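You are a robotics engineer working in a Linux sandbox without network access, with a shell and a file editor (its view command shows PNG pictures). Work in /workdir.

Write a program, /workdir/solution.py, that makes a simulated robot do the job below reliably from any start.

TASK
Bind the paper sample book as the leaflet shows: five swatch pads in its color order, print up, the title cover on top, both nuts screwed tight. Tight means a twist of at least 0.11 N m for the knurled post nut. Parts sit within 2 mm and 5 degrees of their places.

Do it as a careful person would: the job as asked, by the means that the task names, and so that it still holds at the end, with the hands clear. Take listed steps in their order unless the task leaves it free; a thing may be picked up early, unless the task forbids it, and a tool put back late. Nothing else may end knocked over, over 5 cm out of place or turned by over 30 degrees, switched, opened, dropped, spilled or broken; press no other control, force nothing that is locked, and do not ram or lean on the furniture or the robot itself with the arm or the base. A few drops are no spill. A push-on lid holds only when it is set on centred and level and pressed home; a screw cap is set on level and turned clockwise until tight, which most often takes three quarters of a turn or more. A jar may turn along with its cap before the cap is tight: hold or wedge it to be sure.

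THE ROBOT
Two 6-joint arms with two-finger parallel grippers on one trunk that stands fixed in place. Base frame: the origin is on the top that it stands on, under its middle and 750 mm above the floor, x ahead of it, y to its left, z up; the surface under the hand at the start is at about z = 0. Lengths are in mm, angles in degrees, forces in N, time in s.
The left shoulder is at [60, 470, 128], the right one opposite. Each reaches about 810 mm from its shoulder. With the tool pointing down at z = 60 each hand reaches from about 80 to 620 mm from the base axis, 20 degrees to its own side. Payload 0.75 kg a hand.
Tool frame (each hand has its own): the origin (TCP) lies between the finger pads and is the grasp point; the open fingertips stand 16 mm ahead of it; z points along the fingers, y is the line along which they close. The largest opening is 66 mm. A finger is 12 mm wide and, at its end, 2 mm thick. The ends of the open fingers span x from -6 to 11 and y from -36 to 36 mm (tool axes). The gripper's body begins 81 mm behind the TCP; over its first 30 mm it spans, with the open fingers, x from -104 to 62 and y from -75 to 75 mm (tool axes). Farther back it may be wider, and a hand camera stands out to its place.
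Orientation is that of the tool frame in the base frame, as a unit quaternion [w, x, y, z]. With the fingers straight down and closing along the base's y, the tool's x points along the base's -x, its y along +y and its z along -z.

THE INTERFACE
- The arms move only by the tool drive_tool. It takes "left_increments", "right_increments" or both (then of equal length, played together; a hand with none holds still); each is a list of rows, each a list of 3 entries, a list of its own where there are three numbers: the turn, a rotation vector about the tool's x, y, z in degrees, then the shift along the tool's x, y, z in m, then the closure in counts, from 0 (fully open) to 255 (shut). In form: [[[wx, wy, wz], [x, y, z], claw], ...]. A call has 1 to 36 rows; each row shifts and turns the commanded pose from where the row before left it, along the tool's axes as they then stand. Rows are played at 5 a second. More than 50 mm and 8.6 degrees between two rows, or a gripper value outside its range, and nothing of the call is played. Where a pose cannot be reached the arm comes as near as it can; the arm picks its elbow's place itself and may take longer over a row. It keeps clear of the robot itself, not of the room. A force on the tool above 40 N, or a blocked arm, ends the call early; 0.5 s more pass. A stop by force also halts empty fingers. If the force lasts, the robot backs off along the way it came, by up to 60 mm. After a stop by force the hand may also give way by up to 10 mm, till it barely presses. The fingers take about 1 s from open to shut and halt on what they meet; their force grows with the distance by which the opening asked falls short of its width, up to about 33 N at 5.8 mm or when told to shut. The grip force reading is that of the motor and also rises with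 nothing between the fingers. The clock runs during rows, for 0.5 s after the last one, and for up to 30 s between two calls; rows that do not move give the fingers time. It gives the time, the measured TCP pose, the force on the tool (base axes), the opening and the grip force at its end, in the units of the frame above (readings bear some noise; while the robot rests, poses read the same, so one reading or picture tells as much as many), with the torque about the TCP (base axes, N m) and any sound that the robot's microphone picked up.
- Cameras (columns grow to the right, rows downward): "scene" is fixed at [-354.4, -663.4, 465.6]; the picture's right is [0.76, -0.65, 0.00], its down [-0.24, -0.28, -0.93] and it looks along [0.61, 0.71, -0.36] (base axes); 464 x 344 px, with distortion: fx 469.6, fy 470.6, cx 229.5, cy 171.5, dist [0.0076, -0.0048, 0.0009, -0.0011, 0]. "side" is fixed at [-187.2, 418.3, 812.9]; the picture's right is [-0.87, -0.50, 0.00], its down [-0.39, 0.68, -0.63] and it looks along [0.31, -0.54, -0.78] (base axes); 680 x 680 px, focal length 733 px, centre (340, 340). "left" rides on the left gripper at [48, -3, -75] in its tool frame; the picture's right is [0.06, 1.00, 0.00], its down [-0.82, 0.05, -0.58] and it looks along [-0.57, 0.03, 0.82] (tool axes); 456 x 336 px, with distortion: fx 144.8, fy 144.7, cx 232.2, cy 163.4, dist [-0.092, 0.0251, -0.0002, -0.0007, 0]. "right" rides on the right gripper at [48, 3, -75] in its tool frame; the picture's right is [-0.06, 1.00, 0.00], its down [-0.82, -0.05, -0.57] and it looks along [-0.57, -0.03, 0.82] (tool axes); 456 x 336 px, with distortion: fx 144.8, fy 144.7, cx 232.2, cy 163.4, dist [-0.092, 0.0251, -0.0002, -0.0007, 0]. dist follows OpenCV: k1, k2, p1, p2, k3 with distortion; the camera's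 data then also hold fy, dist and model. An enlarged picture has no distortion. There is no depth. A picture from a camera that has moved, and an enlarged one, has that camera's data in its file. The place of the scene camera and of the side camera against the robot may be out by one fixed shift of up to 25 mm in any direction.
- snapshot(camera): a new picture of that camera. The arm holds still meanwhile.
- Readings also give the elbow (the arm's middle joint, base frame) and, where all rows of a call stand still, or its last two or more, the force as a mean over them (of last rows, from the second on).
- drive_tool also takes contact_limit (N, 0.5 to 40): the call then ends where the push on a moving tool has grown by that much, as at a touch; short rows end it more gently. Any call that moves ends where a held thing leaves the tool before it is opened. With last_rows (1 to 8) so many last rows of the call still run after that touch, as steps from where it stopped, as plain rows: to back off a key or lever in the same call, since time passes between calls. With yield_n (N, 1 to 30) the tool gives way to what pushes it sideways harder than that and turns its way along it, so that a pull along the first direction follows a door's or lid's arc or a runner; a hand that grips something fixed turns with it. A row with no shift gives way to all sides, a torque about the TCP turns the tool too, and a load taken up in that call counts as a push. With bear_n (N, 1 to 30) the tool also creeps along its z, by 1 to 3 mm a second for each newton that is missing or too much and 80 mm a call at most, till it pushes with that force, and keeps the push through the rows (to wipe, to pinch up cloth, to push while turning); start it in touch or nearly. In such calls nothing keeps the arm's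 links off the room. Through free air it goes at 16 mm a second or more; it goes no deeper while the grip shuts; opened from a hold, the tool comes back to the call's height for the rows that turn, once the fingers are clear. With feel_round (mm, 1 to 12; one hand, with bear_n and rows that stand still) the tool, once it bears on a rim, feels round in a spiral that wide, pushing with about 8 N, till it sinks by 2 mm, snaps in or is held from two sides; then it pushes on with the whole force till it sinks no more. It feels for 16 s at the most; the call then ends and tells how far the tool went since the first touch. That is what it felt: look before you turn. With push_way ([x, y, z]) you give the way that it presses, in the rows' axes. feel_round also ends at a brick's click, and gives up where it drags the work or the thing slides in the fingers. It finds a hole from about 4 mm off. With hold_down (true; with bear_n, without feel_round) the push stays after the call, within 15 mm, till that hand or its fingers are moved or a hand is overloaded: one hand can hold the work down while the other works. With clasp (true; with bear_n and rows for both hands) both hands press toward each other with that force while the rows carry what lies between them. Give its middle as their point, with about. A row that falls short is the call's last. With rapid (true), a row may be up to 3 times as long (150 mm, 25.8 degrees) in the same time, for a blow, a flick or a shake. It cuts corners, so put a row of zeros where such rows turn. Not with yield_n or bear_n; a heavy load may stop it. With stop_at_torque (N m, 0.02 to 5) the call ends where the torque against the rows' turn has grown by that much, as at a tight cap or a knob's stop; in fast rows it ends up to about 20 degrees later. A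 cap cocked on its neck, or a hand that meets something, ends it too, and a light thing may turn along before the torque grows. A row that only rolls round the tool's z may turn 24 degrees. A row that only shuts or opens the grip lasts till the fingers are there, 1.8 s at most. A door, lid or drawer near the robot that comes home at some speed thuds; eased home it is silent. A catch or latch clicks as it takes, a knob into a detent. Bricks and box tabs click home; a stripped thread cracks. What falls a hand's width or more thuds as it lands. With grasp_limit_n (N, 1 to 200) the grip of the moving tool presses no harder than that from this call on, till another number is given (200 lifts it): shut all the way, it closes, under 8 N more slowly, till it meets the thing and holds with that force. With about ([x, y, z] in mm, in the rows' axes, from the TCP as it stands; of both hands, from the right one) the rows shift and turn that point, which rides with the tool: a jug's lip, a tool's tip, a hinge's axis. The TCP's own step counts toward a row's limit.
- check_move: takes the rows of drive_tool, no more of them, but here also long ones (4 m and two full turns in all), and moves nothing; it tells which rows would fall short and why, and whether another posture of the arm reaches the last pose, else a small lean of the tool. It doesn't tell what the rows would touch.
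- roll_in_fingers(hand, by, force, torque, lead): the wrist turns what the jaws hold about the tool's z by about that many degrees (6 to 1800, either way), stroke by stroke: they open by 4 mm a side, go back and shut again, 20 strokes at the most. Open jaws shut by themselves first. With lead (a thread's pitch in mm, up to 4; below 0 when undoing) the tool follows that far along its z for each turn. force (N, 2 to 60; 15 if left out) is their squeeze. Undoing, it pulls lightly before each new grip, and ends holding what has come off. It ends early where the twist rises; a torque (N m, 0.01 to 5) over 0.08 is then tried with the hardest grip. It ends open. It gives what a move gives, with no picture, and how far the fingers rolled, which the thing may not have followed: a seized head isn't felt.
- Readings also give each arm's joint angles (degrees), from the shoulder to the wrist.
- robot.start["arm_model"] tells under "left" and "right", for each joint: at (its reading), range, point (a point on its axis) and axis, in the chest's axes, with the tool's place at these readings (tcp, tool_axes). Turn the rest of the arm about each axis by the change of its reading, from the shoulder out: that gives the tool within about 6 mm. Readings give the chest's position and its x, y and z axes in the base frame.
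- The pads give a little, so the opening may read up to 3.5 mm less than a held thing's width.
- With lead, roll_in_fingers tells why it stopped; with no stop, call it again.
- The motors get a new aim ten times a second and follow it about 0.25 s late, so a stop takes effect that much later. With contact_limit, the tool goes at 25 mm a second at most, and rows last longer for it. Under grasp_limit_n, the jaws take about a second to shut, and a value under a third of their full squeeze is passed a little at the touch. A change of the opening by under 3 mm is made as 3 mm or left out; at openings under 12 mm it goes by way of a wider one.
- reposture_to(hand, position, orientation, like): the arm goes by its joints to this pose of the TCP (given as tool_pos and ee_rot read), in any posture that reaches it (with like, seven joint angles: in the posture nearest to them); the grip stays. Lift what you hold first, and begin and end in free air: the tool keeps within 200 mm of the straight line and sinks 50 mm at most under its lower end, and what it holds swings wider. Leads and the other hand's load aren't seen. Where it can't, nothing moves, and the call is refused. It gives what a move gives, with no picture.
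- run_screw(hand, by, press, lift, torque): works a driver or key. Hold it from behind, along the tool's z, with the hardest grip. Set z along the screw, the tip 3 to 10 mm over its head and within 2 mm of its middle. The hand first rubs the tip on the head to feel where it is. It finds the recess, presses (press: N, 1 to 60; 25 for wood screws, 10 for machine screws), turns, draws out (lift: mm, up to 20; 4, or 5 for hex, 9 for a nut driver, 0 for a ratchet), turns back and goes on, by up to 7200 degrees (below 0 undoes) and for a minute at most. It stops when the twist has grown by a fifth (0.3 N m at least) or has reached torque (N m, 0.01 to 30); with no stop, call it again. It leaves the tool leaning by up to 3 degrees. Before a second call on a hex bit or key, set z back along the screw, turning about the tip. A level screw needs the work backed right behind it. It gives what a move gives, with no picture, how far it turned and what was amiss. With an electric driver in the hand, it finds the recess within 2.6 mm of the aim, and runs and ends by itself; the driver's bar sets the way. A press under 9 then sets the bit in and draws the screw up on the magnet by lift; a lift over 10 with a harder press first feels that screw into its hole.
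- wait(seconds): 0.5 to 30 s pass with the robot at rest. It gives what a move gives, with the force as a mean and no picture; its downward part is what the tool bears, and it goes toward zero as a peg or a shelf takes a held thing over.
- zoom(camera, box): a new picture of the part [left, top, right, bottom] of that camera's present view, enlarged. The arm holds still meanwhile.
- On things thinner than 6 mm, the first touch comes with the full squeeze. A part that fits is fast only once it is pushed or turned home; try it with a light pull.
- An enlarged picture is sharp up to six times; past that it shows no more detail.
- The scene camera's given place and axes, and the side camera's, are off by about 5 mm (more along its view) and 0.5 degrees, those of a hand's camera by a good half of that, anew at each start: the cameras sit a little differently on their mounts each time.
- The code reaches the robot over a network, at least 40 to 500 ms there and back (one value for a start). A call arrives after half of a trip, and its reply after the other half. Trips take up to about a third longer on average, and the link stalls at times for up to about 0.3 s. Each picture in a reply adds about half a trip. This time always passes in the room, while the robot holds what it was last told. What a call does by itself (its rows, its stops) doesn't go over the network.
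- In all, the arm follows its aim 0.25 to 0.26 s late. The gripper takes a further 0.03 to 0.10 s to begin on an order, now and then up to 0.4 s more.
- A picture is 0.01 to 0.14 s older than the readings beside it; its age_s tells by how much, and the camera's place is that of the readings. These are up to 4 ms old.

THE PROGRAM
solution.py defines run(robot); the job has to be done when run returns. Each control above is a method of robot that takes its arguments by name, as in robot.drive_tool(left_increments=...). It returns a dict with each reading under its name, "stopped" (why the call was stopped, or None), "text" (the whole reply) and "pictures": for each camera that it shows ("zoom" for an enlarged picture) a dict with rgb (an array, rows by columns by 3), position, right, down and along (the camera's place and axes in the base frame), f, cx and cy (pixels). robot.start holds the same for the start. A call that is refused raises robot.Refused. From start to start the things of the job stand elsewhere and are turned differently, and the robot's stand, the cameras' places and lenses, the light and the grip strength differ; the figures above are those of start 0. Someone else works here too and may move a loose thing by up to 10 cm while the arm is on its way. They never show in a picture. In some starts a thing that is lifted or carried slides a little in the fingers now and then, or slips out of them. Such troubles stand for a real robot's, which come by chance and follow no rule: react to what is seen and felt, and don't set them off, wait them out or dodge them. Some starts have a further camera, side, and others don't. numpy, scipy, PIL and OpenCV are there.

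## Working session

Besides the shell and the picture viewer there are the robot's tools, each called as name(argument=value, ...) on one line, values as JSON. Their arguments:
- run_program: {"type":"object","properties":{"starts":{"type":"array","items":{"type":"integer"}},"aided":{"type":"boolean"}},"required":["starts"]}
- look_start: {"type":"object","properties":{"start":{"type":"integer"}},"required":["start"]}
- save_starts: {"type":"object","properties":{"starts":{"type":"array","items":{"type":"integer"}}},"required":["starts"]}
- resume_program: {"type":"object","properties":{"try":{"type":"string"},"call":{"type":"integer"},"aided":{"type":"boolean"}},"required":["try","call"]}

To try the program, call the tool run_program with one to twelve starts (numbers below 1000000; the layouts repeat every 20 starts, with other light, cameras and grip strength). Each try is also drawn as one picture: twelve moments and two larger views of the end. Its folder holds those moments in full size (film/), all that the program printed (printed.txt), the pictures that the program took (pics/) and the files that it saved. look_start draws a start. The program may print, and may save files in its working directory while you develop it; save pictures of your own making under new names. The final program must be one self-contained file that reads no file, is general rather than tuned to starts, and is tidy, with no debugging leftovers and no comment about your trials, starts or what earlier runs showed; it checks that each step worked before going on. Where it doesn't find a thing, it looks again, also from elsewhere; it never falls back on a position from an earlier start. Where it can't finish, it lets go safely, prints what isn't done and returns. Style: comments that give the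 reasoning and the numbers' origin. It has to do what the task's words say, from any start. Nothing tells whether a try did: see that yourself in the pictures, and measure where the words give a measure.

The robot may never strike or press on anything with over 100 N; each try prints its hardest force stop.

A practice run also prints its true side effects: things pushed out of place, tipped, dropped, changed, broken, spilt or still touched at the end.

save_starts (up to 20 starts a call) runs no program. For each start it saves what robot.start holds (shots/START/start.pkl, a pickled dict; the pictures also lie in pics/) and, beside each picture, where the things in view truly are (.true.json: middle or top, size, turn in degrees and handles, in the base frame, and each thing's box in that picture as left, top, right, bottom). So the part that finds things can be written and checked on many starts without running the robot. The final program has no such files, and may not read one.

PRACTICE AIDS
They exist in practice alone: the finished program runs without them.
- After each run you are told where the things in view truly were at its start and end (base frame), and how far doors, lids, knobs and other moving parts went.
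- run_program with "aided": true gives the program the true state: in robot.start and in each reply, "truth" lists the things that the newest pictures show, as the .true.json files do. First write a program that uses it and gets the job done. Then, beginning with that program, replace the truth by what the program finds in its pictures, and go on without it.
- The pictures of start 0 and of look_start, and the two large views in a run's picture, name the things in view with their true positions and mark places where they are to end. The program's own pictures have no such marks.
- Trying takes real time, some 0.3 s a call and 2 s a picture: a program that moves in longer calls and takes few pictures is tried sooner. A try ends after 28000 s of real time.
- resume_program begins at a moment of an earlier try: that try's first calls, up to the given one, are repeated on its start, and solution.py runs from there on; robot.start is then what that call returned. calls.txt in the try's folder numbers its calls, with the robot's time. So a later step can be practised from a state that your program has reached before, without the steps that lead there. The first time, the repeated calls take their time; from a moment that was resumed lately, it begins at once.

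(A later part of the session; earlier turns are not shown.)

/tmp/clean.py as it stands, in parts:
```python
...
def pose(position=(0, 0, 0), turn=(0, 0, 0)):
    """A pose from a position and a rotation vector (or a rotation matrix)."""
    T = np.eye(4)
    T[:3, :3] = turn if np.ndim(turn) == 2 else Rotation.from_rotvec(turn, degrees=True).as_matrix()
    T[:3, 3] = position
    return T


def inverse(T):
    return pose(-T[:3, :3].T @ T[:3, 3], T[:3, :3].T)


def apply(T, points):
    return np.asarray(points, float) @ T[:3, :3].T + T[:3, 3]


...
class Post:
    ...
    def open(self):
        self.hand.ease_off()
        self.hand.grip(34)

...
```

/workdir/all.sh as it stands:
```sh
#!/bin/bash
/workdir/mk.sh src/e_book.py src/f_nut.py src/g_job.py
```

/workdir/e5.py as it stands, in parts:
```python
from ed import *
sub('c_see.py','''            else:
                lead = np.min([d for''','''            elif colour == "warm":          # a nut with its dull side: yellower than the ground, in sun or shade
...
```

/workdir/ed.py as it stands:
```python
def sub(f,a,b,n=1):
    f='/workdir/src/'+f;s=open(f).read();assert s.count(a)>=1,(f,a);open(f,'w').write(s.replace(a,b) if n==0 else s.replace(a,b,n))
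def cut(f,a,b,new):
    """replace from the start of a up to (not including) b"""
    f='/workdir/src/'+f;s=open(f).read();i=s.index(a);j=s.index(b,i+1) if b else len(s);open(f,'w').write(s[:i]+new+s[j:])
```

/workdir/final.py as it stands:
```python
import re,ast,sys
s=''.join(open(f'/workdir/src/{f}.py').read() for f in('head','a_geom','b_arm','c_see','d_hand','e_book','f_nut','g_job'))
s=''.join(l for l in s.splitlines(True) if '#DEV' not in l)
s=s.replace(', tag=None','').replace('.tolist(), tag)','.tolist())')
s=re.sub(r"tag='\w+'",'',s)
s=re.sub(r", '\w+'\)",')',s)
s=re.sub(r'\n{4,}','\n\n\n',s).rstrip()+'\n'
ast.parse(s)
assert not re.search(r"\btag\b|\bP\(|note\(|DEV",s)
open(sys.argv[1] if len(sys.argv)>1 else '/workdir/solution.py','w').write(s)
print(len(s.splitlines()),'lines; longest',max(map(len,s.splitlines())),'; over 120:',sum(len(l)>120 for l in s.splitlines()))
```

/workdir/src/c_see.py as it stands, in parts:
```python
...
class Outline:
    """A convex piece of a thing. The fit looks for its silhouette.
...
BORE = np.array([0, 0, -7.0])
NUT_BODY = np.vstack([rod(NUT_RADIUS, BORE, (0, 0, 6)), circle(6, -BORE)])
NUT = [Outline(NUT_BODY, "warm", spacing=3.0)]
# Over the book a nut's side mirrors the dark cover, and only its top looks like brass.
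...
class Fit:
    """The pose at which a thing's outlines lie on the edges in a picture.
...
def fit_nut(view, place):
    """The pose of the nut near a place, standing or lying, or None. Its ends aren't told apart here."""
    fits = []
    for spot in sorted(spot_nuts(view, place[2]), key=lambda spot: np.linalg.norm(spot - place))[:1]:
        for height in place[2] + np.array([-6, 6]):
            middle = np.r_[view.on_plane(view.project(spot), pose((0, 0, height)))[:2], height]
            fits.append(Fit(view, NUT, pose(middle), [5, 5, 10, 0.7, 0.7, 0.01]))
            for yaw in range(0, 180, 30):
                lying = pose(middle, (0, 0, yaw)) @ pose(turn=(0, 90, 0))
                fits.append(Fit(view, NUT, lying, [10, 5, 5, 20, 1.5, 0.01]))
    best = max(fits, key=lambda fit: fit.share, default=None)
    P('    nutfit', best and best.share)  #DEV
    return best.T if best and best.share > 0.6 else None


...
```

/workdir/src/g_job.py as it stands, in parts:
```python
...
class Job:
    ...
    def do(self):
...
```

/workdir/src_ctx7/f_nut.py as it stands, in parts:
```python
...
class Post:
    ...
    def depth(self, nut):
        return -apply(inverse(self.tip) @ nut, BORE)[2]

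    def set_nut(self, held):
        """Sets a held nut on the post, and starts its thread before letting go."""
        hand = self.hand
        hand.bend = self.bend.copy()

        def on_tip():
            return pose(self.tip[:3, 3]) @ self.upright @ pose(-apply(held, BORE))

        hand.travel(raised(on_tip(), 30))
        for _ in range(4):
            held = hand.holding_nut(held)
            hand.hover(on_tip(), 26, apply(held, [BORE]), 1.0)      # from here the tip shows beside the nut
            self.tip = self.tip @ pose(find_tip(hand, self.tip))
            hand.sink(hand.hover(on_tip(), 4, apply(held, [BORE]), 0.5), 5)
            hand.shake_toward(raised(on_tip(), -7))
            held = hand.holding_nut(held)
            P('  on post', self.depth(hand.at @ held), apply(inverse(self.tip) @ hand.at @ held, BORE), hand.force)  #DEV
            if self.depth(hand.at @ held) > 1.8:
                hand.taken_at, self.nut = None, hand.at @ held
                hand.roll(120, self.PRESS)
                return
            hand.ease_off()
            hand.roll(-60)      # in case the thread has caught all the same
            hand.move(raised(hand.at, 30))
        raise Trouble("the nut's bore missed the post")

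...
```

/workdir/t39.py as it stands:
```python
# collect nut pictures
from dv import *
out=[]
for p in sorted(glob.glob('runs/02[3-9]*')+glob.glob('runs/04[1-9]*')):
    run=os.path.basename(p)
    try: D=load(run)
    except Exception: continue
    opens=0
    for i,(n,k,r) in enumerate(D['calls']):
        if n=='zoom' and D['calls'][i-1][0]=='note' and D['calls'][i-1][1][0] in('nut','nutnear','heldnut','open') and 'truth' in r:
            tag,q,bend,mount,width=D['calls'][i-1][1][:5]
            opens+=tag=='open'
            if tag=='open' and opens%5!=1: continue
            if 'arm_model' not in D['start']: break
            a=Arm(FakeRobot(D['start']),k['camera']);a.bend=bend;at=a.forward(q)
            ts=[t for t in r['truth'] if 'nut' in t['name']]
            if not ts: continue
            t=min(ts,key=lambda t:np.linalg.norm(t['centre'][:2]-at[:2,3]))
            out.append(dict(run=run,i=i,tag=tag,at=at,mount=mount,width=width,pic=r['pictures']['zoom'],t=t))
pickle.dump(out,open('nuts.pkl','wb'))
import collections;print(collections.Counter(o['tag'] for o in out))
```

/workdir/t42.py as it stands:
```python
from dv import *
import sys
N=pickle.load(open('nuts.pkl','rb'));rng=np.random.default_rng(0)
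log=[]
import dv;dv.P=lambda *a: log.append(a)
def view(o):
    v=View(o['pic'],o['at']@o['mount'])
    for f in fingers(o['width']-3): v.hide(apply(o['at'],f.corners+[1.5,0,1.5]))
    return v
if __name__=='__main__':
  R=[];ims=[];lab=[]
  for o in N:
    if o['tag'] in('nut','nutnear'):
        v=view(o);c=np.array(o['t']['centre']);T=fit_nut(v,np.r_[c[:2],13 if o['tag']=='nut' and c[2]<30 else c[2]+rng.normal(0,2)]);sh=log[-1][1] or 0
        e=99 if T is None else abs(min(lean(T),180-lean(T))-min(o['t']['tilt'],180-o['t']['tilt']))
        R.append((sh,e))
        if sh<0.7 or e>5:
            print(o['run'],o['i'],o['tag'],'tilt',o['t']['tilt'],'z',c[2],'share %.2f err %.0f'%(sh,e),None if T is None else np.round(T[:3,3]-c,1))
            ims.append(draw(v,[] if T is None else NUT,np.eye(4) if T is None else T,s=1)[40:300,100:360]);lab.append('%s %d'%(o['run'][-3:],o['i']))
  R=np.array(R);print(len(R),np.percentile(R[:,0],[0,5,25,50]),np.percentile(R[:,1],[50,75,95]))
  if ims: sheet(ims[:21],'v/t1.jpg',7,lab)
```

View /workdir/v/t1.jpg

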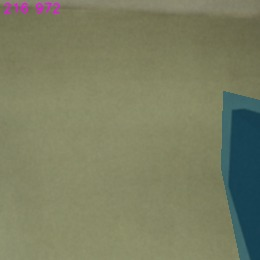

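```bash
cd /workdir && cat > e6.py <<'E'
from ed import *
sub('c_see.py','NUT = [Outline(NUT_BODY, "warm", spacing=3.0)]','''# Where sunshine falls on a part of the ground, "warm" can fail; so either outline will do.
LOOSE_NUT = [Outline(NUT_BODY, colour, spacing=3.0) for colour in ("warm", "brass")]''')
cut('c_see.py','''            fits.append(Fit(view, NUT, pose(middle)''','''    best = max(fits, key=lambda fit: fit.share, default''','''            guesses = [(pose(middle), [5, 5, 10, 0.7, 0.7, 0.01])]
            for yaw in range(0, 180, 30):
                guesses.append((pose(middle, (0, 0, yaw)) @ pose(turn=(0, 90, 0)), [10, 5, 5, 20, 1.5, 0.01]))
            fits += [Fit(view, [outline], *guess) for outline in LOOSE_NUT for guess in guesses]
''')
sub('f_nut.py','''            if self.depth(hand.at @ held) > 1.8:
''','''            mouth = apply(inverse(self.tip) @ hand.at @ held, BORE)
            if mouth[2] < -1.8 and np.linalg.norm(mouth[:2]) < 2.5:
''')
E
python3 e6.py; sed -i 's/else NUT,/else LOOSE_NUT[:1],/' t42.py; sed -i "s#glob.glob('runs/02\[3-9\]\*')#glob.glob('runs/0[12]*')#; s/tag,q,bend,mount,width=D\['calls'\]\[i-1\]\[1\]\[:5\]/tag,q,bend,mount,width=(list(D['calls'][i-1][1])+[None]*5)[:5]\n            if width is None: continue/" t39.py; python3 t39.py && python3 t42.py | tail -22 | cut -c1-110; grep -h "on post" runs/0[24]*/trace.txt | sed 's/.*on post//; s/\] \[.*//' | paste - - - - | cut -c1-140
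```

```text
Counter({'open': 95, 'nut': 64, 'heldnut': 62, 'nutnear': 41})
027_start216 972 nutnear tilt 87 z 9.0 share 0.00 err 99 None
105 [0.   0.86 0.91 0.94] [0.35 0.63 1.5 ]
 3.42 [-0.33 -0.42 -3.42	 3.31 [-0.14  0.09 -3.31	 3.94 [-1.44  0.15 -3.94	 3.46 [-1.24  0.54 -3.46
 3.93 [-0.61  0.73 -3.93	 3.62 [-1.2   0.32 -3.62	 2.53 [ 0.02 -0.17 -2.53	 4.14 [-1.42 -0.31 -4.14
 3.97 [-0.37 -0.21 -3.97	 3.36 [-1.59 -0.18 -3.36	 -3.36 [-2.03  0.29  3.36	 -2.9 [-0.46 -0.77  2.9 
 -3.46 [-1.91 -0.12  3.46	 -3.47 [-0.81  0.62  3.47	 3.3 [-0.51 -0.57 -3.3 	 3.3 [-0.43  0.79 -3.3 
 3.69 [ 0.06  0.1  -3.69	 3.79 [-0.08 -0.19 -3.79	 0.96 [ 0.16  0.37 -0.96	 3.86 [ 0.16 -0.27 -3.86
 3.72 [-0.06  0.87 -3.72	 4.03 [ 0.81 -0.11 -4.03	 3.51 [-0.3  -0.2  -3.51	 3.58 [-0.37  1.09 -3.58
 3.07 [-0.13 -0.26 -3.07	 3.89 [-0.16  0.05 -3.89	 3.69 [-1.03 -0.42 -3.69	 3.29 [ 0.   -0.04 -3.29
 3.98 [ 0.68  0.02 -3.98	 3.65 [-0.03  0.28 -3.65	 3.71 [-0.19  0.02 -3.71	 3.22 [ 1.24  0.1  -3.22
 3.35 [-0.3   0.17 -3.35	 3.92 [-0.39 -0.32 -3.92	 3.51 [ 1.18  0.68 -3.51	 3.62 [-0.29 -0.5  -3.62
 3.27 [ 0.68 -0.   -3.27	 2.96 [ 0.26  0.11 -2.96	 2.7 [ 0.22  0.01 -2.7 	 3.48 [-0.26  0.33 -3.48
 4.12 [-0.64 -0.84 -4.12	 3.62 [ 0.24  0.88 -3.62	 2.72 [-0.18  0.32 -2.72	 3.44 [ 1.03 -0.42 -3.44
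 3.63 [ 0.15  0.01 -3.63	 2.94 [-0.72  0.14 -2.94	 3.14 [ 0.23 -0.33 -3.14	 3.58 [-0.22 -0.36 -3.58
 3.39 [ 0.48  0.39 -3.39	 6.3 [-3.12  2.27 -6.3 	 2.92 [ 0.58 -0.34 -2.92	 3.65 [ 0.42  0.11 -3.65
 3.62 [ 0.81  0.06 -3.62	 3.54 [-0.7  -0.03 -3.54	 3.83 [ 1.06 -0.84 -3.83	 3.37 [-0.8   1.44 -3.37
```

```bash
cd /workdir && cat > t44.py <<'E'
import glob,re,sys,numpy as np,collections
V=collections.defaultdict(list)
for pre in sys.argv[1:]:
  for f in sorted(glob.glob(f'runs/{pre}*/trace.txt')):
    for l in open(f):
        w=l.split()
        if len(w)>2 and w[1] in('top','held','still','seat','track','tip','through','nutfit','seize','hover'):
            V[w[1]].append((float(w[2])*(-1 if w[1]=='hover' else 1),f[14:17].strip('/'),w[0]))
        if len(w)>2 and w[1]=='sunk': V['sunk'].append((min(map(float,re.findall(r'-?\d+\.\d*',l)[:2])),f[14:17],w[0]))
        if "['" in l and 'DROP' not in l:
            x=np.array(list(map(float,re.findall(r'\d+\.\d*',l))));V['leaflet'].append((-round(float((x[:5]/x[5:]).max()),2),f[14:17],w[0]));V['leaflet at'].append((-int(w[0]),f[14:17],''))
for k,v in V.items():
    if k=='track': print('track-',sorted(x for x in v if x[0]<.5)[-3:]);v=[x for x in v if x[0]>=.5]
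    print(k,len(v),' '.join('%g(%s:%s)'%x for x in sorted(v)[:6]))
E
python3 t44.py 041 027
```

```text
Traceback (most recent call last):
  File "/workdir/t44.py", line 8, in <module>
    V[w[1]].append((float(w[2])*(-1 if w[1]=='hover' else 1),f[14:17].strip('/'),w[0]))
                    ~~~~~^^^^^^
ValueError: could not convert string to float: 'None'
```

```bash
cd /workdir && sed -i "s/w=l.split()/w=l.replace('None','0').split()/" t44.py && python3 t44.py 041 027
```

```text
leaflet 17 -0.92(215:12) -0.28(409:12) -0.27(411:12) -0.27(414:12) -0.24(216:12) -0.23(208:12)
leaflet at 17 -26(215:) -12(201:) -12(204:) -12(206:) -12(208:) -12(212:)
top 176 0.64(417:28) 0.67(403:28) 0.7(219:28) 0.7(411:28) 0.71(208:27) 0.72(215:106)
tip 347 0.31(409:451) 0.32(409:484) 0.39(213:833) 0.39(411:521) 0.4(212:479) 0.41(201:333)
hover 781 -23(206:196) -23(213:970) -23(216:247) -23(403:147) -23(411:149) -19(213:85)
still 91 0.83(201:266) 0.98(409:249) 0.99(201:191) 0.99(201:44) 0.99(212:184) 0.99(212:427)
held 382 0.79(204:587) 0.8(208:345) 0.81(201:314) 0.81(208:357) 0.82(201:280) 0.82(201:324)
through 106 0.08(213:207) 0.08(213:269) 0.08(402:209) 0.09(213:389) 0.1(219:254) 0.11(403:323)
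sunk 106 -3.44(213:375) -0.6(212:209) -0.35(216:93) 0.08(219:109) 0.15(402:322) 0.3(201:453)
seat 88 0.83(219:431) 0.84(215:414) 0.85(206:452) 0.86(204:189) 0.86(417:385) 0.87(215:106)
track- [(0.14, '411', '960'), (0.23, '409', '1033'), (0.26, '409', '1244')]
track 489 0.75(409:495) 0.76(409:1229) 0.77(409:1013) 0.82(204:975) 0.82(206:569) 0.83(213:1050)
nutfit 105 0(216:973) 0.5(206:967) 0.52(409:1404) 0.53(409:948) 0.55(411:706) 0.56(409:1069)
seize 4 0.91(216:567) 0.92(204:108) 1(204:440) 1(411:445)
```

```bash
cd /workdir && ./all.sh && python3 final.py /tmp/clean.py
```

```text
1674 lines; longest 133 ; over 120: 15
```

run_program(starts=[409,414,418,420,425,427,430,441,446,452,455,473], aided=true)

```text
start 409: the program ran to its end; ended at 1856 s after 1072 calls; force stops 0; side effects: none; picture: runs/042_start409/film.png
truly, at the start (base frame, mm): purple swatch pad middle [372.0, 240.0, 24.0], turned -87.0 degrees; green swatch pad middle [202.0, 231.0, 24.0], turned -87.0 degrees; yellow swatch pad middle [228.0, -219.0, 24.0], turned -87.0 degrees; orange swatch pad middle [398.0, -209.0, 24.0], turned 93.0 degrees; red swatch pad middle [287.0, 236.0, 24.0], turned 93.0 degrees; title cover middle [385.0, 16.0, 21.0], turned -87.0 degrees; knurled post nut middle [134.0, -82.0, 7.0], turned -8.0 degrees; knurled post nut middle [174.0, 1.0, 19.0], turned 177.0 degrees; white swatch pad middle [313.0, -214.0, 24.0], turned -87.0 degrees; back cover middle [275.0, 10.0, 38.0], turned -87.0 degrees; sample book board middle [300.0, 11.0, 10.0], turned -87.0 degrees; leaflet middle [565.0, 89.0, 133.0], turned -89.0 degrees
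truly, at the end (base frame, mm): purple swatch pad middle [275.0, 10.0, 18.0], turned -87.0 degrees; green swatch pad middle [275.0, 10.0, 26.0], turned -87.0 degrees; yellow swatch pad middle [275.0, 10.0, 34.0], turned -87.0 degrees; orange swatch pad middle [275.0, 10.0, 42.0], turned -87.0 degrees; red swatch pad middle [275.0, 10.0, 50.0], turned -87.0 degrees; title cover middle [275.0, 11.0, 56.0], turned -87.0 degrees; knurled post nut middle [293.0, -37.0, 64.0], turned 7.0 degrees; knurled post nut middle [288.0, 59.0, 64.0], turned 70.0 degrees; white swatch pad middle [313.0, -214.0, 24.0], turned -87.0 degrees; back cover middle [274.0, 10.0, 38.0], turned -87.0 degrees; sample book board middle [300.0, 11.0, 10.0], turned -87.0 degrees; leaflet middle [565.0, 89.0, 133.0], turned -89.0 degrees
The leaflet's order, from the bottom up: purple, green, yellow, orange, red
A step has to be done again: the holes of the yellow pad missed the posts
A nut is screwed down with at least 0.16 N m.
A step has to be done again: the nut has moved
A nut is screwed down with at least 0.15 N m.
The book is bound.

start 414: the program ran to its end; ended at 1732 s after 886 calls; force stops 0; side effects: none; picture: runs/042_start414/film.png
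truly, at the start (base frame, mm): purple swatch pad middle [372.0, 240.0, 24.0], turned -87.0 degrees; green swatch pad middle [202.0, 231.0, 24.0], turned -87.0 degrees; yellow swatch pad middle [228.0, -219.0, 24.0], turned -87.0 degrees; orange swatch pad middle [398.0, -209.0, 24.0], turned 93.0 degrees; red swatch pad middle [287.0, 236.0, 24.0], turned 93.0 degrees; title cover middle [385.0, 16.0, 21.0], turned -87.0 degrees; knurled post nut middle [148.0, -96.0, 7.0], turned -20.0 degrees; knurled post nut middle [189.0, -100.0, 19.0], turned -2.0 degrees; white swatch pad middle [313.0, -214.0, 24.0], turned -87.0 degrees; back cover middle [275.0, 10.0, 38.0], turned -87.0 degrees; sample book board middle [300.0, 11.0, 10.0], turned -87.0 degrees; leaflet middle [582.0, 42.0, 133.0], turned -90.0 degrees
truly, at the end (base frame, mm): purple swatch pad middle [276.0, 9.0, 18.0], turned -87.0 degrees; green swatch pad middle [276.0, 9.0, 26.0], turned -87.0 degrees; yellow swatch pad middle [276.0, 9.0, 34.0], turned -87.0 degrees; orange swatch pad middle [275.0, 9.0, 42.0], turned -88.0 degrees; red swatch pad middle [275.0, 9.0, 50.0], turned -87.0 degrees; title cover middle [275.0, 9.0, 56.0], turned -87.0 degrees; knurled post nut middle [289.0, 58.0, 64.0], turned -97.0 degrees; knurled post nut middle [294.0, -38.0, 64.0], turned 77.0 degrees; white swatch pad middle [313.0, -214.0, 24.0], turned -87.0 degrees; back cover middle [275.0, 9.0, 38.0], turned -87.0 degrees; sample book board middle [300.0, 11.0, 10.0], turned -87.0 degrees; leaflet middle [582.0, 42.0, 133.0], turned -90.0 degrees
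The leaflet's order, from the bottom up: purple, green, yellow, orange, red
A step has to be done again: the title cover is not in the fingers
A nut is screwed down with at least 0.14 N m.
A nut is screwed down with at least 0.20 N m.
The book is bound.

start 418: the program ran to its end; ended at 1915 s after 992 calls; force stops 0; side effects: none; picture: runs/042_start418/film.png
truly, at the start (base frame, mm): purple swatch pad middle [322.0, 190.0, 24.0], turned -87.0 degrees; green swatch pad middle [152.0, 181.0, 24.0], turned -87.0 degrees; yellow swatch pad middle [178.0, -269.0, 24.0], turned -87.0 degrees; orange swatch pad middle [348.0, -259.0, 24.0], turned 93.0 degrees; red swatch pad middle [237.0, 186.0, 24.0], turned 93.0 degrees; title cover middle [335.0, -34.0, 21.0], turned -87.0 degrees; knurled post nut middle [148.0, -156.0, 19.0], turned 141.0 degrees; knurled post nut middle [85.0, -65.0, 7.0], turned 96.0 degrees; white swatch pad middle [263.0, -264.0, 24.0], turned -87.0 degrees; sample book board middle [250.0, -39.0, 10.0], turned -87.0 degrees; back cover middle [225.0, -40.0, 38.0], turned -87.0 degrees; leaflet middle [542.0, -71.0, 133.0], turned -85.0 degrees
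truly, at the end (base frame, mm): purple swatch pad middle [226.0, -39.0, 21.0], turned -88.0 degrees; green swatch pad middle [226.0, -39.0, 29.0], turned -88.0 degrees; yellow swatch pad middle [226.0, -39.0, 37.0], turned -88.0 degrees; orange swatch pad middle [226.0, -40.0, 45.0], turned -88.0 degrees; red swatch pad middle [226.0, -41.0, 53.0], turned -88.0 degrees; title cover middle [225.0, -41.0, 58.0], turned -88.0 degrees; knurled post nut middle [243.0, -88.0, 65.0], turned -132.0 degrees; knurled post nut middle [240.0, 8.0, 68.0], turned 2.0 degrees; white swatch pad middle [261.0, -263.0, 24.0], turned -87.0 degrees; back cover middle [226.0, -40.0, 41.0], turned -88.0 degrees; sample book board middle [249.0, -38.0, 10.0], turned -87.0 degrees; leaflet middle [542.0, -71.0, 133.0], turned -85.0 degrees; tied bouquet middle [513.0, 622.0, 221.0], turned -90.0 degrees; glass jar middle [497.0, 615.0, 79.0], turned -90.0 degrees
The leaflet's order, from the bottom up: purple, green, yellow, orange, red
A step has to be done again: the right arm was stopped: stopped in row 9 (right hand): the held thing left the tool; the commanded pose is now the measured one
A nut is screwed down with at least 0.14 N m.
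A nut is screwed down with at least 0.14 N m.
The book is bound.

start 420: the program ran to its end; ended at 1448 s after 778 calls; force stops 0; side effects: none; picture: runs/042_start420/film.png
truly, at the start (base frame, mm): purple swatch pad middle [322.0, 190.0, 24.0], turned -87.0 degrees; green swatch pad middle [152.0, 181.0, 24.0], turned -87.0 degrees; yellow swatch pad middle [178.0, -269.0, 24.0], turned -87.0 degrees; orange swatch pad middle [348.0, -259.0, 24.0], turned 93.0 degrees; red swatch pad middle [237.0, 186.0, 24.0], turned 93.0 degrees; title cover middle [335.0, -34.0, 21.0], turned -87.0 degrees; knurled post nut middle [69.0, -178.0, 7.0], turned 37.0 degrees; knurled post nut middle [112.0, -164.0, 7.0], turned -123.0 degrees; white swatch pad middle [263.0, -264.0, 24.0], turned -87.0 degrees; back cover middle [225.0, -40.0, 38.0], turned -87.0 degrees; sample book board middle [250.0, -39.0, 10.0], turned -87.0 degrees; leaflet middle [530.0, -65.0, 133.0], turned -86.0 degrees
truly, at the end (base frame, mm): purple swatch pad middle [226.0, -40.0, 18.0], turned -87.0 degrees; green swatch pad middle [226.0, -39.0, 26.0], turned -87.0 degrees; yellow swatch pad middle [226.0, -39.0, 34.0], turned -87.0 degrees; orange swatch pad middle [226.0, -39.0, 42.0], turned -87.0 degrees; red swatch pad middle [226.0, -39.0, 50.0], turned -87.0 degrees; title cover middle [226.0, -39.0, 56.0], turned -87.0 degrees; knurled post nut middle [244.0, -86.0, 64.0], turned 123.0 degrees; knurled post nut middle [239.0, 10.0, 64.0], turned -30.0 degrees; white swatch pad middle [263.0, -263.0, 24.0], turned -87.0 degrees; back cover middle [226.0, -39.0, 38.0], turned -87.0 degrees; sample book board middle [250.0, -39.0, 10.0], turned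 -87.0 degrees; leaflet middle [530.0, -65.0, 133.0], turned -86.0 degrees; tied bouquet middle [513.0, 622.0, 221.0], turned -90.0 degrees; glass jar middle [497.0, 615.0, 79.0], turned -90.0 degrees
The leaflet's order, from the bottom up: purple, green, yellow, orange, red
A step has to be done again: the nut has moved
A nut is screwed down with at least 0.15 N m.
A nut is screwed down with at least 0.16 N m.
The book is bound.

start 425: the program ran to its end; ended at 1715 s after 916 calls; force stops 0; side effects: none; picture: runs/042_start425/film.png
truly, at the start (base frame, mm): purple swatch pad middle [322.0, 190.0, 24.0], turned -87.0 degrees; green swatch pad middle [152.0, 181.0, 24.0], turned -87.0 degrees; yellow swatch pad middle [178.0, -269.0, 24.0], turned -87.0 degrees; orange swatch pad middle [348.0, -259.0, 24.0], turned 93.0 degrees; red swatch pad middle [237.0, 186.0, 24.0], turned 93.0 degrees; title cover middle [335.0, -34.0, 21.0], turned -87.0 degrees; knurled post nut middle [58.0, -139.0, 7.0], turned 139.0 degrees; knurled post nut middle [133.0, -164.0, 19.0], turned -37.0 degrees; leaflet middle [518.0, 11.0, 133.0], turned -90.0 degrees; white swatch pad middle [263.0, -264.0, 24.0], turned -87.0 degrees; sample book board middle [250.0, -39.0, 10.0], turned -87.0 degrees; back cover middle [225.0, -40.0, 38.0], turned -87.0 degrees
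truly, at the end (base frame, mm): purple swatch pad middle [226.0, -38.0, 18.0], turned -87.0 degrees; green swatch pad middle [226.0, -38.0, 26.0], turned -87.0 degrees; yellow swatch pad middle [226.0, -38.0, 34.0], turned -87.0 degrees; orange swatch pad middle [226.0, -38.0, 42.0], turned -87.0 degrees; red swatch pad middle [226.0, -38.0, 50.0], turned -87.0 degrees; title cover middle [226.0, -38.0, 56.0], turned -87.0 degrees; knurled post nut middle [245.0, -86.0, 64.0], turned -143.0 degrees; knurled post nut middle [239.0, 10.0, 64.0], turned 45.0 degrees; white swatch pad middle [263.0, -263.0, 24.0], turned -87.0 degrees; back cover middle [226.0, -39.0, 38.0], turned -87.0 degrees; sample book board middle [250.0, -38.0, 10.0], turned -87.0 degrees; leaflet middle [518.0, 11.0, 133.0], turned -90.0 degrees; tied bouquet middle [513.0, 622.0, 221.0], turned -90.0 degrees; glass jar middle [497.0, 615.0, 79.0], turned -90.0 degrees
The leaflet's order, from the bottom up: purple, green, yellow, orange, red
A step has to be done again: the left arm was stopped: stopped in row 2 (left hand): the held thing left the tool; the commanded pose is now the measured one
A nut is screwed down with at least 0.18 N m.
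A nut is screwed down with at least 0.18 N m.
The book is bound.

start 427: the program ran to its end; ended at 1828 s after 1012 calls; force stops 0; side effects: none; picture: runs/042_start427/film.png
truly, at the start (base frame, mm): purple swatch pad middle [372.0, 190.0, 24.0], turned -87.0 degrees; green swatch pad middle [202.0, 181.0, 24.0], turned -87.0 degrees; yellow swatch pad middle [228.0, -269.0, 24.0], turned -87.0 degrees; orange swatch pad middle [398.0, -259.0, 24.0], turned 93.0 degrees; red swatch pad middle [287.0, 186.0, 24.0], turned 93.0 degrees; title cover middle [385.0, -34.0, 21.0], turned -87.0 degrees; knurled post nut middle [185.0, -80.0, 19.0], turned -72.0 degrees; knurled post nut middle [140.0, -57.0, 7.0], turned -12.0 degrees; white swatch pad middle [313.0, -264.0, 24.0], turned -87.0 degrees; back cover middle [275.0, -40.0, 38.0], turned -87.0 degrees; sample book board middle [300.0, -39.0, 10.0], turned -87.0 degrees; leaflet middle [585.0, -95.0, 133.0], turned -82.0 degrees
truly, at the end (base frame, mm): purple swatch pad middle [276.0, -40.0, 18.0], turned -87.0 degrees; green swatch pad middle [276.0, -39.0, 26.0], turned -87.0 degrees; yellow swatch pad middle [276.0, -40.0, 34.0], turned -87.0 degrees; orange swatch pad middle [276.0, -39.0, 42.0], turned -87.0 degrees; red swatch pad middle [276.0, -39.0, 50.0], turned -87.0 degrees; title cover middle [276.0, -39.0, 56.0], turned -87.0 degrees; knurled post nut middle [289.0, 9.0, 64.0], turned -149.0 degrees; knurled post nut middle [295.0, -87.0, 64.0], turned 67.0 degrees; white swatch pad middle [313.0, -264.0, 24.0], turned -87.0 degrees; back cover middle [276.0, -40.0, 38.0], turned -87.0 degrees; sample book board middle [300.0, -39.0, 10.0], turned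 -87.0 degrees; leaflet middle [585.0, -95.0, 133.0], turned -82.0 degrees; tied bouquet middle [563.0, 622.0, 221.0], turned -90.0 degrees
The leaflet's order, from the bottom up: purple, green, yellow, orange, red
A step has to be done again: the left arm was stopped: stopped in row 8 (left hand): the held thing left the tool; the commanded pose is now the measured one
A nut is screwed down with at least 0.14 N m.
A nut is screwed down with at least 0.12 N m.
The book is bound.

start 430: the program ran to its end; ended at 1682 s after 917 calls; force stops 0; side effects: none; picture: runs/042_start430/film.png
truly, at the start (base frame, mm): purple swatch pad middle [322.0, 190.0, 24.0], turned -87.0 degrees; green swatch pad middle [152.0, 181.0, 24.0], turned -87.0 degrees; yellow swatch pad middle [178.0, -269.0, 24.0], turned -87.0 degrees; orange swatch pad middle [348.0, -259.0, 24.0], turned 93.0 degrees; red swatch pad middle [237.0, 186.0, 24.0], turned 93.0 degrees; title cover middle [335.0, -34.0, 21.0], turned -87.0 degrees; knurled post nut middle [156.0, -83.0, 19.0], turned 144.0 degrees; knurled post nut middle [140.0, -153.0, 19.0], turned -176.0 degrees; white swatch pad middle [263.0, -264.0, 24.0], turned -87.0 degrees; leaflet middle [529.0, -131.0, 133.0], turned -88.0 degrees; sample book board middle [250.0, -39.0, 10.0], turned -87.0 degrees; back cover middle [225.0, -40.0, 38.0], turned -87.0 degrees
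truly, at the end (base frame, mm): purple swatch pad middle [226.0, -39.0, 18.0], turned -87.0 degrees; green swatch pad middle [226.0, -39.0, 26.0], turned -87.0 degrees; yellow swatch pad middle [226.0, -39.0, 34.0], turned -87.0 degrees; orange swatch pad middle [226.0, -39.0, 42.0], turned -87.0 degrees; red swatch pad middle [226.0, -39.0, 50.0], turned -87.0 degrees; title cover middle [226.0, -39.0, 56.0], turned -87.0 degrees; knurled post nut middle [244.0, -86.0, 64.0], turned -130.0 degrees; knurled post nut middle [239.0, 9.0, 64.0], turned -98.0 degrees; white swatch pad middle [263.0, -263.0, 24.0], turned -87.0 degrees; leaflet middle [529.0, -131.0, 133.0], turned -88.0 degrees; back cover middle [226.0, -39.0, 38.0], turned -87.0 degrees; sample book board middle [250.0, -38.0, 10.0], turned -87.0 degrees; tied bouquet middle [513.0, 622.0, 221.0], turned -90.0 degrees; glass jar middle [497.0, 615.0, 79.0], turned -90.0 degrees
The leaflet's order, from the bottom up: purple, green, yellow, orange, red
A nut is screwed down with at least 0.15 N m.
A nut is screwed down with at least 0.15 N m.
The book is bound.

start 441: the program ran to its end; ended at 567 s after 317 calls; force stops 0; side effects: book back tipped; picture: runs/042_start441/film.png
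truly, at the start (base frame, mm): purple swatch pad middle [372.0, 241.0, 24.0], turned -87.0 degrees; green swatch pad middle [202.0, 231.0, 24.0], turned -87.0 degrees; yellow swatch pad middle [228.0, -219.0, 24.0], turned -87.0 degrees; orange swatch pad middle [398.0, -209.0, 24.0], turned 93.0 degrees; red swatch pad middle [287.0, 236.0, 24.0], turned 93.0 degrees; title cover middle [385.0, 16.0, 21.0], turned -87.0 degrees; knurled post nut middle [138.0, 66.0, 7.0], turned 7.0 degrees; knurled post nut middle [187.0, 7.0, 19.0], turned 41.0 degrees; back cover middle [275.0, 10.0, 38.0], turned -87.0 degrees; sample book board middle [300.0, 11.0, 10.0], turned -87.0 degrees; white swatch pad middle [313.0, -214.0, 24.0], turned -87.0 degrees; leaflet middle [606.0, 36.0, 133.0], turned -79.0 degrees
truly, at the end (base frame, mm): purple swatch pad middle [366.0, 235.0, 21.0], turned -86.0 degrees; green swatch pad middle [198.0, 238.0, 24.0], turned -86.0 degrees; yellow swatch pad middle [228.0, -211.0, 24.0], turned -86.0 degrees; orange swatch pad middle [397.0, -200.0, 24.0], turned 94.0 degrees; red swatch pad middle [282.0, 244.0, 24.0], turned 94.0 degrees; title cover middle [382.0, 25.0, 21.0], turned -86.0 degrees; knurled post nut middle [138.0, 66.0, 7.0], turned 7.0 degrees; knurled post nut middle [185.0, 14.0, 19.0], turned 42.0 degrees; white swatch pad middle [313.0, -205.0, 24.0], turned -86.0 degrees; back cover middle [359.0, 117.0, 39.0], turned -13.0 degrees; sample book board middle [297.0, 20.0, 10.0], turned -86.0 degrees; leaflet middle [606.0, 36.0, 133.0], turned -79.0 degrees
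The leaflet's order, from the bottom up: purple, green, yellow, orange, red
A step has to be done again: the left arm cannot reach [277.   1.  95.]
A step has to be done again: the book is not where it was seen
A step has to be done again: the book is nowhere to be seen
A step has to be done again: the book is nowhere to be seen
A step has to be done again: the book is nowhere to be seen
A step has to be done again: the book is nowhere to be seen
A step has to be done again: the book is nowhere to be seen
A step has to be done again: the book is nowhere to be seen
Giving up: no success in 8 attempts
Not done: the purple pad, the green pad, the yellow pad, the orange pad, the red pad, the title cover, one nut, the other nut

start 446: the program ran to its end; ended at 1839 s after 1049 calls; force stops 0; side effects: none; picture: runs/042_start446/film.png
truly, at the start (base frame, mm): purple swatch pad middle [322.0, 190.0, 24.0], turned -87.0 degrees; green swatch pad middle [152.0, 181.0, 24.0], turned -87.0 degrees; yellow swatch pad middle [178.0, -269.0, 24.0], turned -87.0 degrees; orange swatch pad middle [348.0, -259.0, 24.0], turned 93.0 degrees; red swatch pad middle [237.0, 186.0, 24.0], turned 93.0 degrees; title cover middle [335.0, -34.0, 21.0], turned -87.0 degrees; knurled post nut middle [109.0, -140.0, 9.0], turned -102.0 degrees; knurled post nut middle [103.0, -80.0, 7.0], turned -18.0 degrees; leaflet middle [538.0, 66.0, 133.0], turned -86.0 degrees; white swatch pad middle [263.0, -264.0, 24.0], turned -87.0 degrees; sample book board middle [250.0, -39.0, 10.0], turned -87.0 degrees; back cover middle [225.0, -40.0, 38.0], turned -87.0 degrees
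truly, at the end (base frame, mm): purple swatch pad middle [227.0, -41.0, 18.0], turned -87.0 degrees; green swatch pad middle [226.0, -41.0, 26.0], turned -87.0 degrees; yellow swatch pad middle [226.0, -41.0, 34.0], turned -87.0 degrees; orange swatch pad middle [226.0, -41.0, 42.0], turned -87.0 degrees; red swatch pad middle [226.0, -41.0, 50.0], turned -87.0 degrees; title cover middle [226.0, -41.0, 56.0], turned -87.0 degrees; knurled post nut middle [245.0, -88.0, 64.0], turned -125.0 degrees; knurled post nut middle [240.0, 8.0, 64.0], turned 137.0 degrees; white swatch pad middle [264.0, -265.0, 24.0], turned -87.0 degrees; back cover middle [226.0, -41.0, 38.0], turned -87.0 degrees; sample book board middle [251.0, -40.0, 10.0], turned -87.0 degrees; leaflet middle [538.0, 66.0, 133.0], turned -86.0 degrees; tied bouquet middle [513.0, 622.0, 221.0], turned -90.0 degrees; glass jar middle [497.0, 615.0, 79.0], turned -90.0 degrees
The leaflet's order, from the bottom up: purple, green, yellow, orange, red
A step has to be done again: the fingers missed the purple pad
A nut is screwed down with at least 0.16 N m.
A nut is screwed down with at least 0.14 N m.
The book is bound.

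start 452: the program ran to its end; ended at 2410 s after 1160 calls; force stops 0; side effects: none; picture: runs/042_start452/film.png
truly, at the start (base frame, mm): purple swatch pad middle [372.0, 240.0, 24.0], turned -87.0 degrees; green swatch pad middle [202.0, 231.0, 24.0], turned -87.0 degrees; yellow swatch pad middle [228.0, -219.0, 24.0], turned -87.0 degrees; orange swatch pad middle [398.0, -209.0, 24.0], turned 93.0 degrees; red swatch pad middle [287.0, 236.0, 24.0], turned 93.0 degrees; title cover middle [385.0, 16.0, 21.0], turned -87.0 degrees; knurled post nut middle [171.0, 22.0, 19.0], turned -84.0 degrees; knurled post nut middle [155.0, -41.0, 9.0], turned 92.0 degrees; back cover middle [275.0, 10.0, 38.0], turned -87.0 degrees; sample book board middle [300.0, 11.0, 10.0], turned -87.0 degrees; white swatch pad middle [313.0, -214.0, 24.0], turned -87.0 degrees; leaflet middle [577.0, 38.0, 133.0], turned -83.0 degrees; tied bouquet middle [563.0, 672.0, 221.0], turned -90.0 degrees
truly, at the end (base frame, mm): purple swatch pad middle [277.0, 7.0, 18.0], turned -88.0 degrees; green swatch pad middle [277.0, 7.0, 26.0], turned -87.0 degrees; yellow swatch pad middle [277.0, 7.0, 34.0], turned -87.0 degrees; orange swatch pad middle [277.0, 7.0, 42.0], turned -87.0 degrees; red swatch pad middle [277.0, 7.0, 50.0], turned -88.0 degrees; title cover middle [278.0, 7.0, 56.0], turned -88.0 degrees; knurled post nut middle [291.0, 55.0, 64.0], turned 145.0 degrees; knurled post nut middle [295.0, -40.0, 64.0], turned 66.0 degrees; white swatch pad middle [315.0, -216.0, 24.0], turned -87.0 degrees; back cover middle [277.0, 7.0, 38.0], turned -88.0 degrees; sample book board middle [302.0, 8.0, 10.0], turned -87.0 degrees; leaflet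 middle [577.0, 38.0, 133.0], turned -83.0 degrees
The leaflet's order, from the bottom up: purple, green, yellow, orange, red
A step has to be done again: the title cover is nowhere to be seen
A step has to be done again: the title cover is nowhere to be seen
A step has to be done again: the title cover is nowhere to be seen
A step has to be done again: the title cover is nowhere to be seen
A step has to be done again: the title cover is nowhere to be seen
A step has to be done again: the title cover is nowhere to be seen
A nut is screwed down with at least 0.15 N m.
A nut is screwed down with at least 0.14 N m.
The book is bound.

start 455: the program ran to its end; ended at 2052 s after 977 calls; force stops 0; side effects: none; picture: runs/042_start455/film.png
truly, at the start (base frame, mm): purple swatch pad middle [322.0, 190.0, 24.0], turned -87.0 degrees; green swatch pad middle [152.0, 181.0, 24.0], turned -87.0 degrees; yellow swatch pad middle [178.0, -269.0, 24.0], turned -87.0 degrees; orange swatch pad middle [348.0, -259.0, 24.0], turned 93.0 degrees; red swatch pad middle [237.0, 186.0, 24.0], turned 93.0 degrees; title cover middle [335.0, -34.0, 21.0], turned -87.0 degrees; knurled post nut middle [108.0, -162.0, 7.0], turned 45.0 degrees; knurled post nut middle [89.0, -40.0, 7.0], turned -19.0 degrees; white swatch pad middle [263.0, -264.0, 24.0], turned -87.0 degrees; sample book board middle [250.0, -39.0, 10.0], turned -87.0 degrees; back cover middle [225.0, -40.0, 38.0], turned -87.0 degrees; leaflet middle [553.0, -56.0, 133.0], turned -96.0 degrees
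truly, at the end (base frame, mm): purple swatch pad middle [225.0, -40.0, 18.0], turned -87.0 degrees; green swatch pad middle [225.0, -40.0, 26.0], turned -87.0 degrees; yellow swatch pad middle [225.0, -39.0, 34.0], turned -88.0 degrees; orange swatch pad middle [225.0, -40.0, 42.0], turned -87.0 degrees; red swatch pad middle [225.0, -39.0, 50.0], turned -87.0 degrees; title cover middle [225.0, -39.0, 56.0], turned -87.0 degrees; knurled post nut middle [238.0, 9.0, 64.0], turned 122.0 degrees; knurled post nut middle [243.0, -87.0, 64.0], turned 23.0 degrees; white swatch pad middle [263.0, -263.0, 24.0], turned -87.0 degrees; back cover middle [225.0, -39.0, 38.0], turned -87.0 degrees; sample book board middle [250.0, -38.0, 10.0], turned -87.0 degrees; leaflet middle [553.0, -56.0, 133.0], turned -96.0 degrees; tied bouquet middle [513.0, 622.0, 221.0], turned -90.0 degrees; glass jar middle [497.0, 615.0, 79.0], turned -90.0 degrees
The leaflet's order, from the bottom up: purple, green, yellow, orange, red
A step has to be done again: the left arm was stopped: stopped in row 21 (left hand): the held thing left the tool; the commanded pose is now the measured one
A step has to be done again: the nut has moved
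A nut is screwed down with at least 0.15 N m.
A nut is screwed down with at least 0.17 N m.
The book is bound.

start 473: the program ran to its end; ended at 2169 s after 1096 calls; force stops 0; side effects: none; picture: runs/042_start473/film.png
truly, at the start (base frame, mm): purple swatch pad middle [372.0, 190.0, 24.0], turned -87.0 degrees; green swatch pad middle [202.0, 181.0, 24.0], turned -87.0 degrees; yellow swatch pad middle [228.0, -269.0, 24.0], turned -87.0 degrees; orange swatch pad middle [398.0, -259.0, 24.0], turned 93.0 degrees; red swatch pad middle [287.0, 186.0, 24.0], turned 93.0 degrees; title cover middle [385.0, -34.0, 21.0], turned -87.0 degrees; knurled post nut middle [178.0, -42.0, 19.0], turned -49.0 degrees; knurled post nut middle [110.0, -163.0, 7.0], turned 77.0 degrees; white swatch pad middle [313.0, -264.0, 24.0], turned -87.0 degrees; back cover middle [275.0, -40.0, 38.0], turned -87.0 degrees; sample book board middle [300.0, -39.0, 10.0], turned -87.0 degrees; leaflet middle [577.0, -6.0, 133.0], turned -89.0 degrees; tied bouquet middle [563.0, 622.0, 221.0], turned -90.0 degrees
truly, at the end (base frame, mm): purple swatch pad middle [277.0, -40.0, 18.0], turned -86.0 degrees; green swatch pad middle [277.0, -40.0, 26.0], turned -86.0 degrees; yellow swatch pad middle [277.0, -40.0, 34.0], turned -86.0 degrees; orange swatch pad middle [277.0, -40.0, 42.0], turned -87.0 degrees; red swatch pad middle [277.0, -40.0, 50.0], turned -87.0 degrees; title cover middle [277.0, -40.0, 56.0], turned -86.0 degrees; knurled post nut middle [290.0, 9.0, 64.0], turned -139.0 degrees; knurled post nut middle [295.0, -87.0, 64.0], turned 162.0 degrees; white swatch pad middle [313.0, -264.0, 24.0], turned -87.0 degrees; back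 cover middle [277.0, -40.0, 38.0], turned -87.0 degrees; sample book board middle [301.0, -40.0, 10.0], turned -87.0 degrees; leaflet middle [577.0, -6.0, 133.0], turned -89.0 degrees; tied bouquet middle [563.0, 622.0, 221.0], turned -90.0 degrees
The leaflet's order, from the bottom up: purple, green, yellow, orange, red
A step has to be done again: the title cover is not in the fingers
A nut is screwed down with at least 0.14 N m.
A nut is screwed down with at least 0.15 N m.
The book is bound.
```

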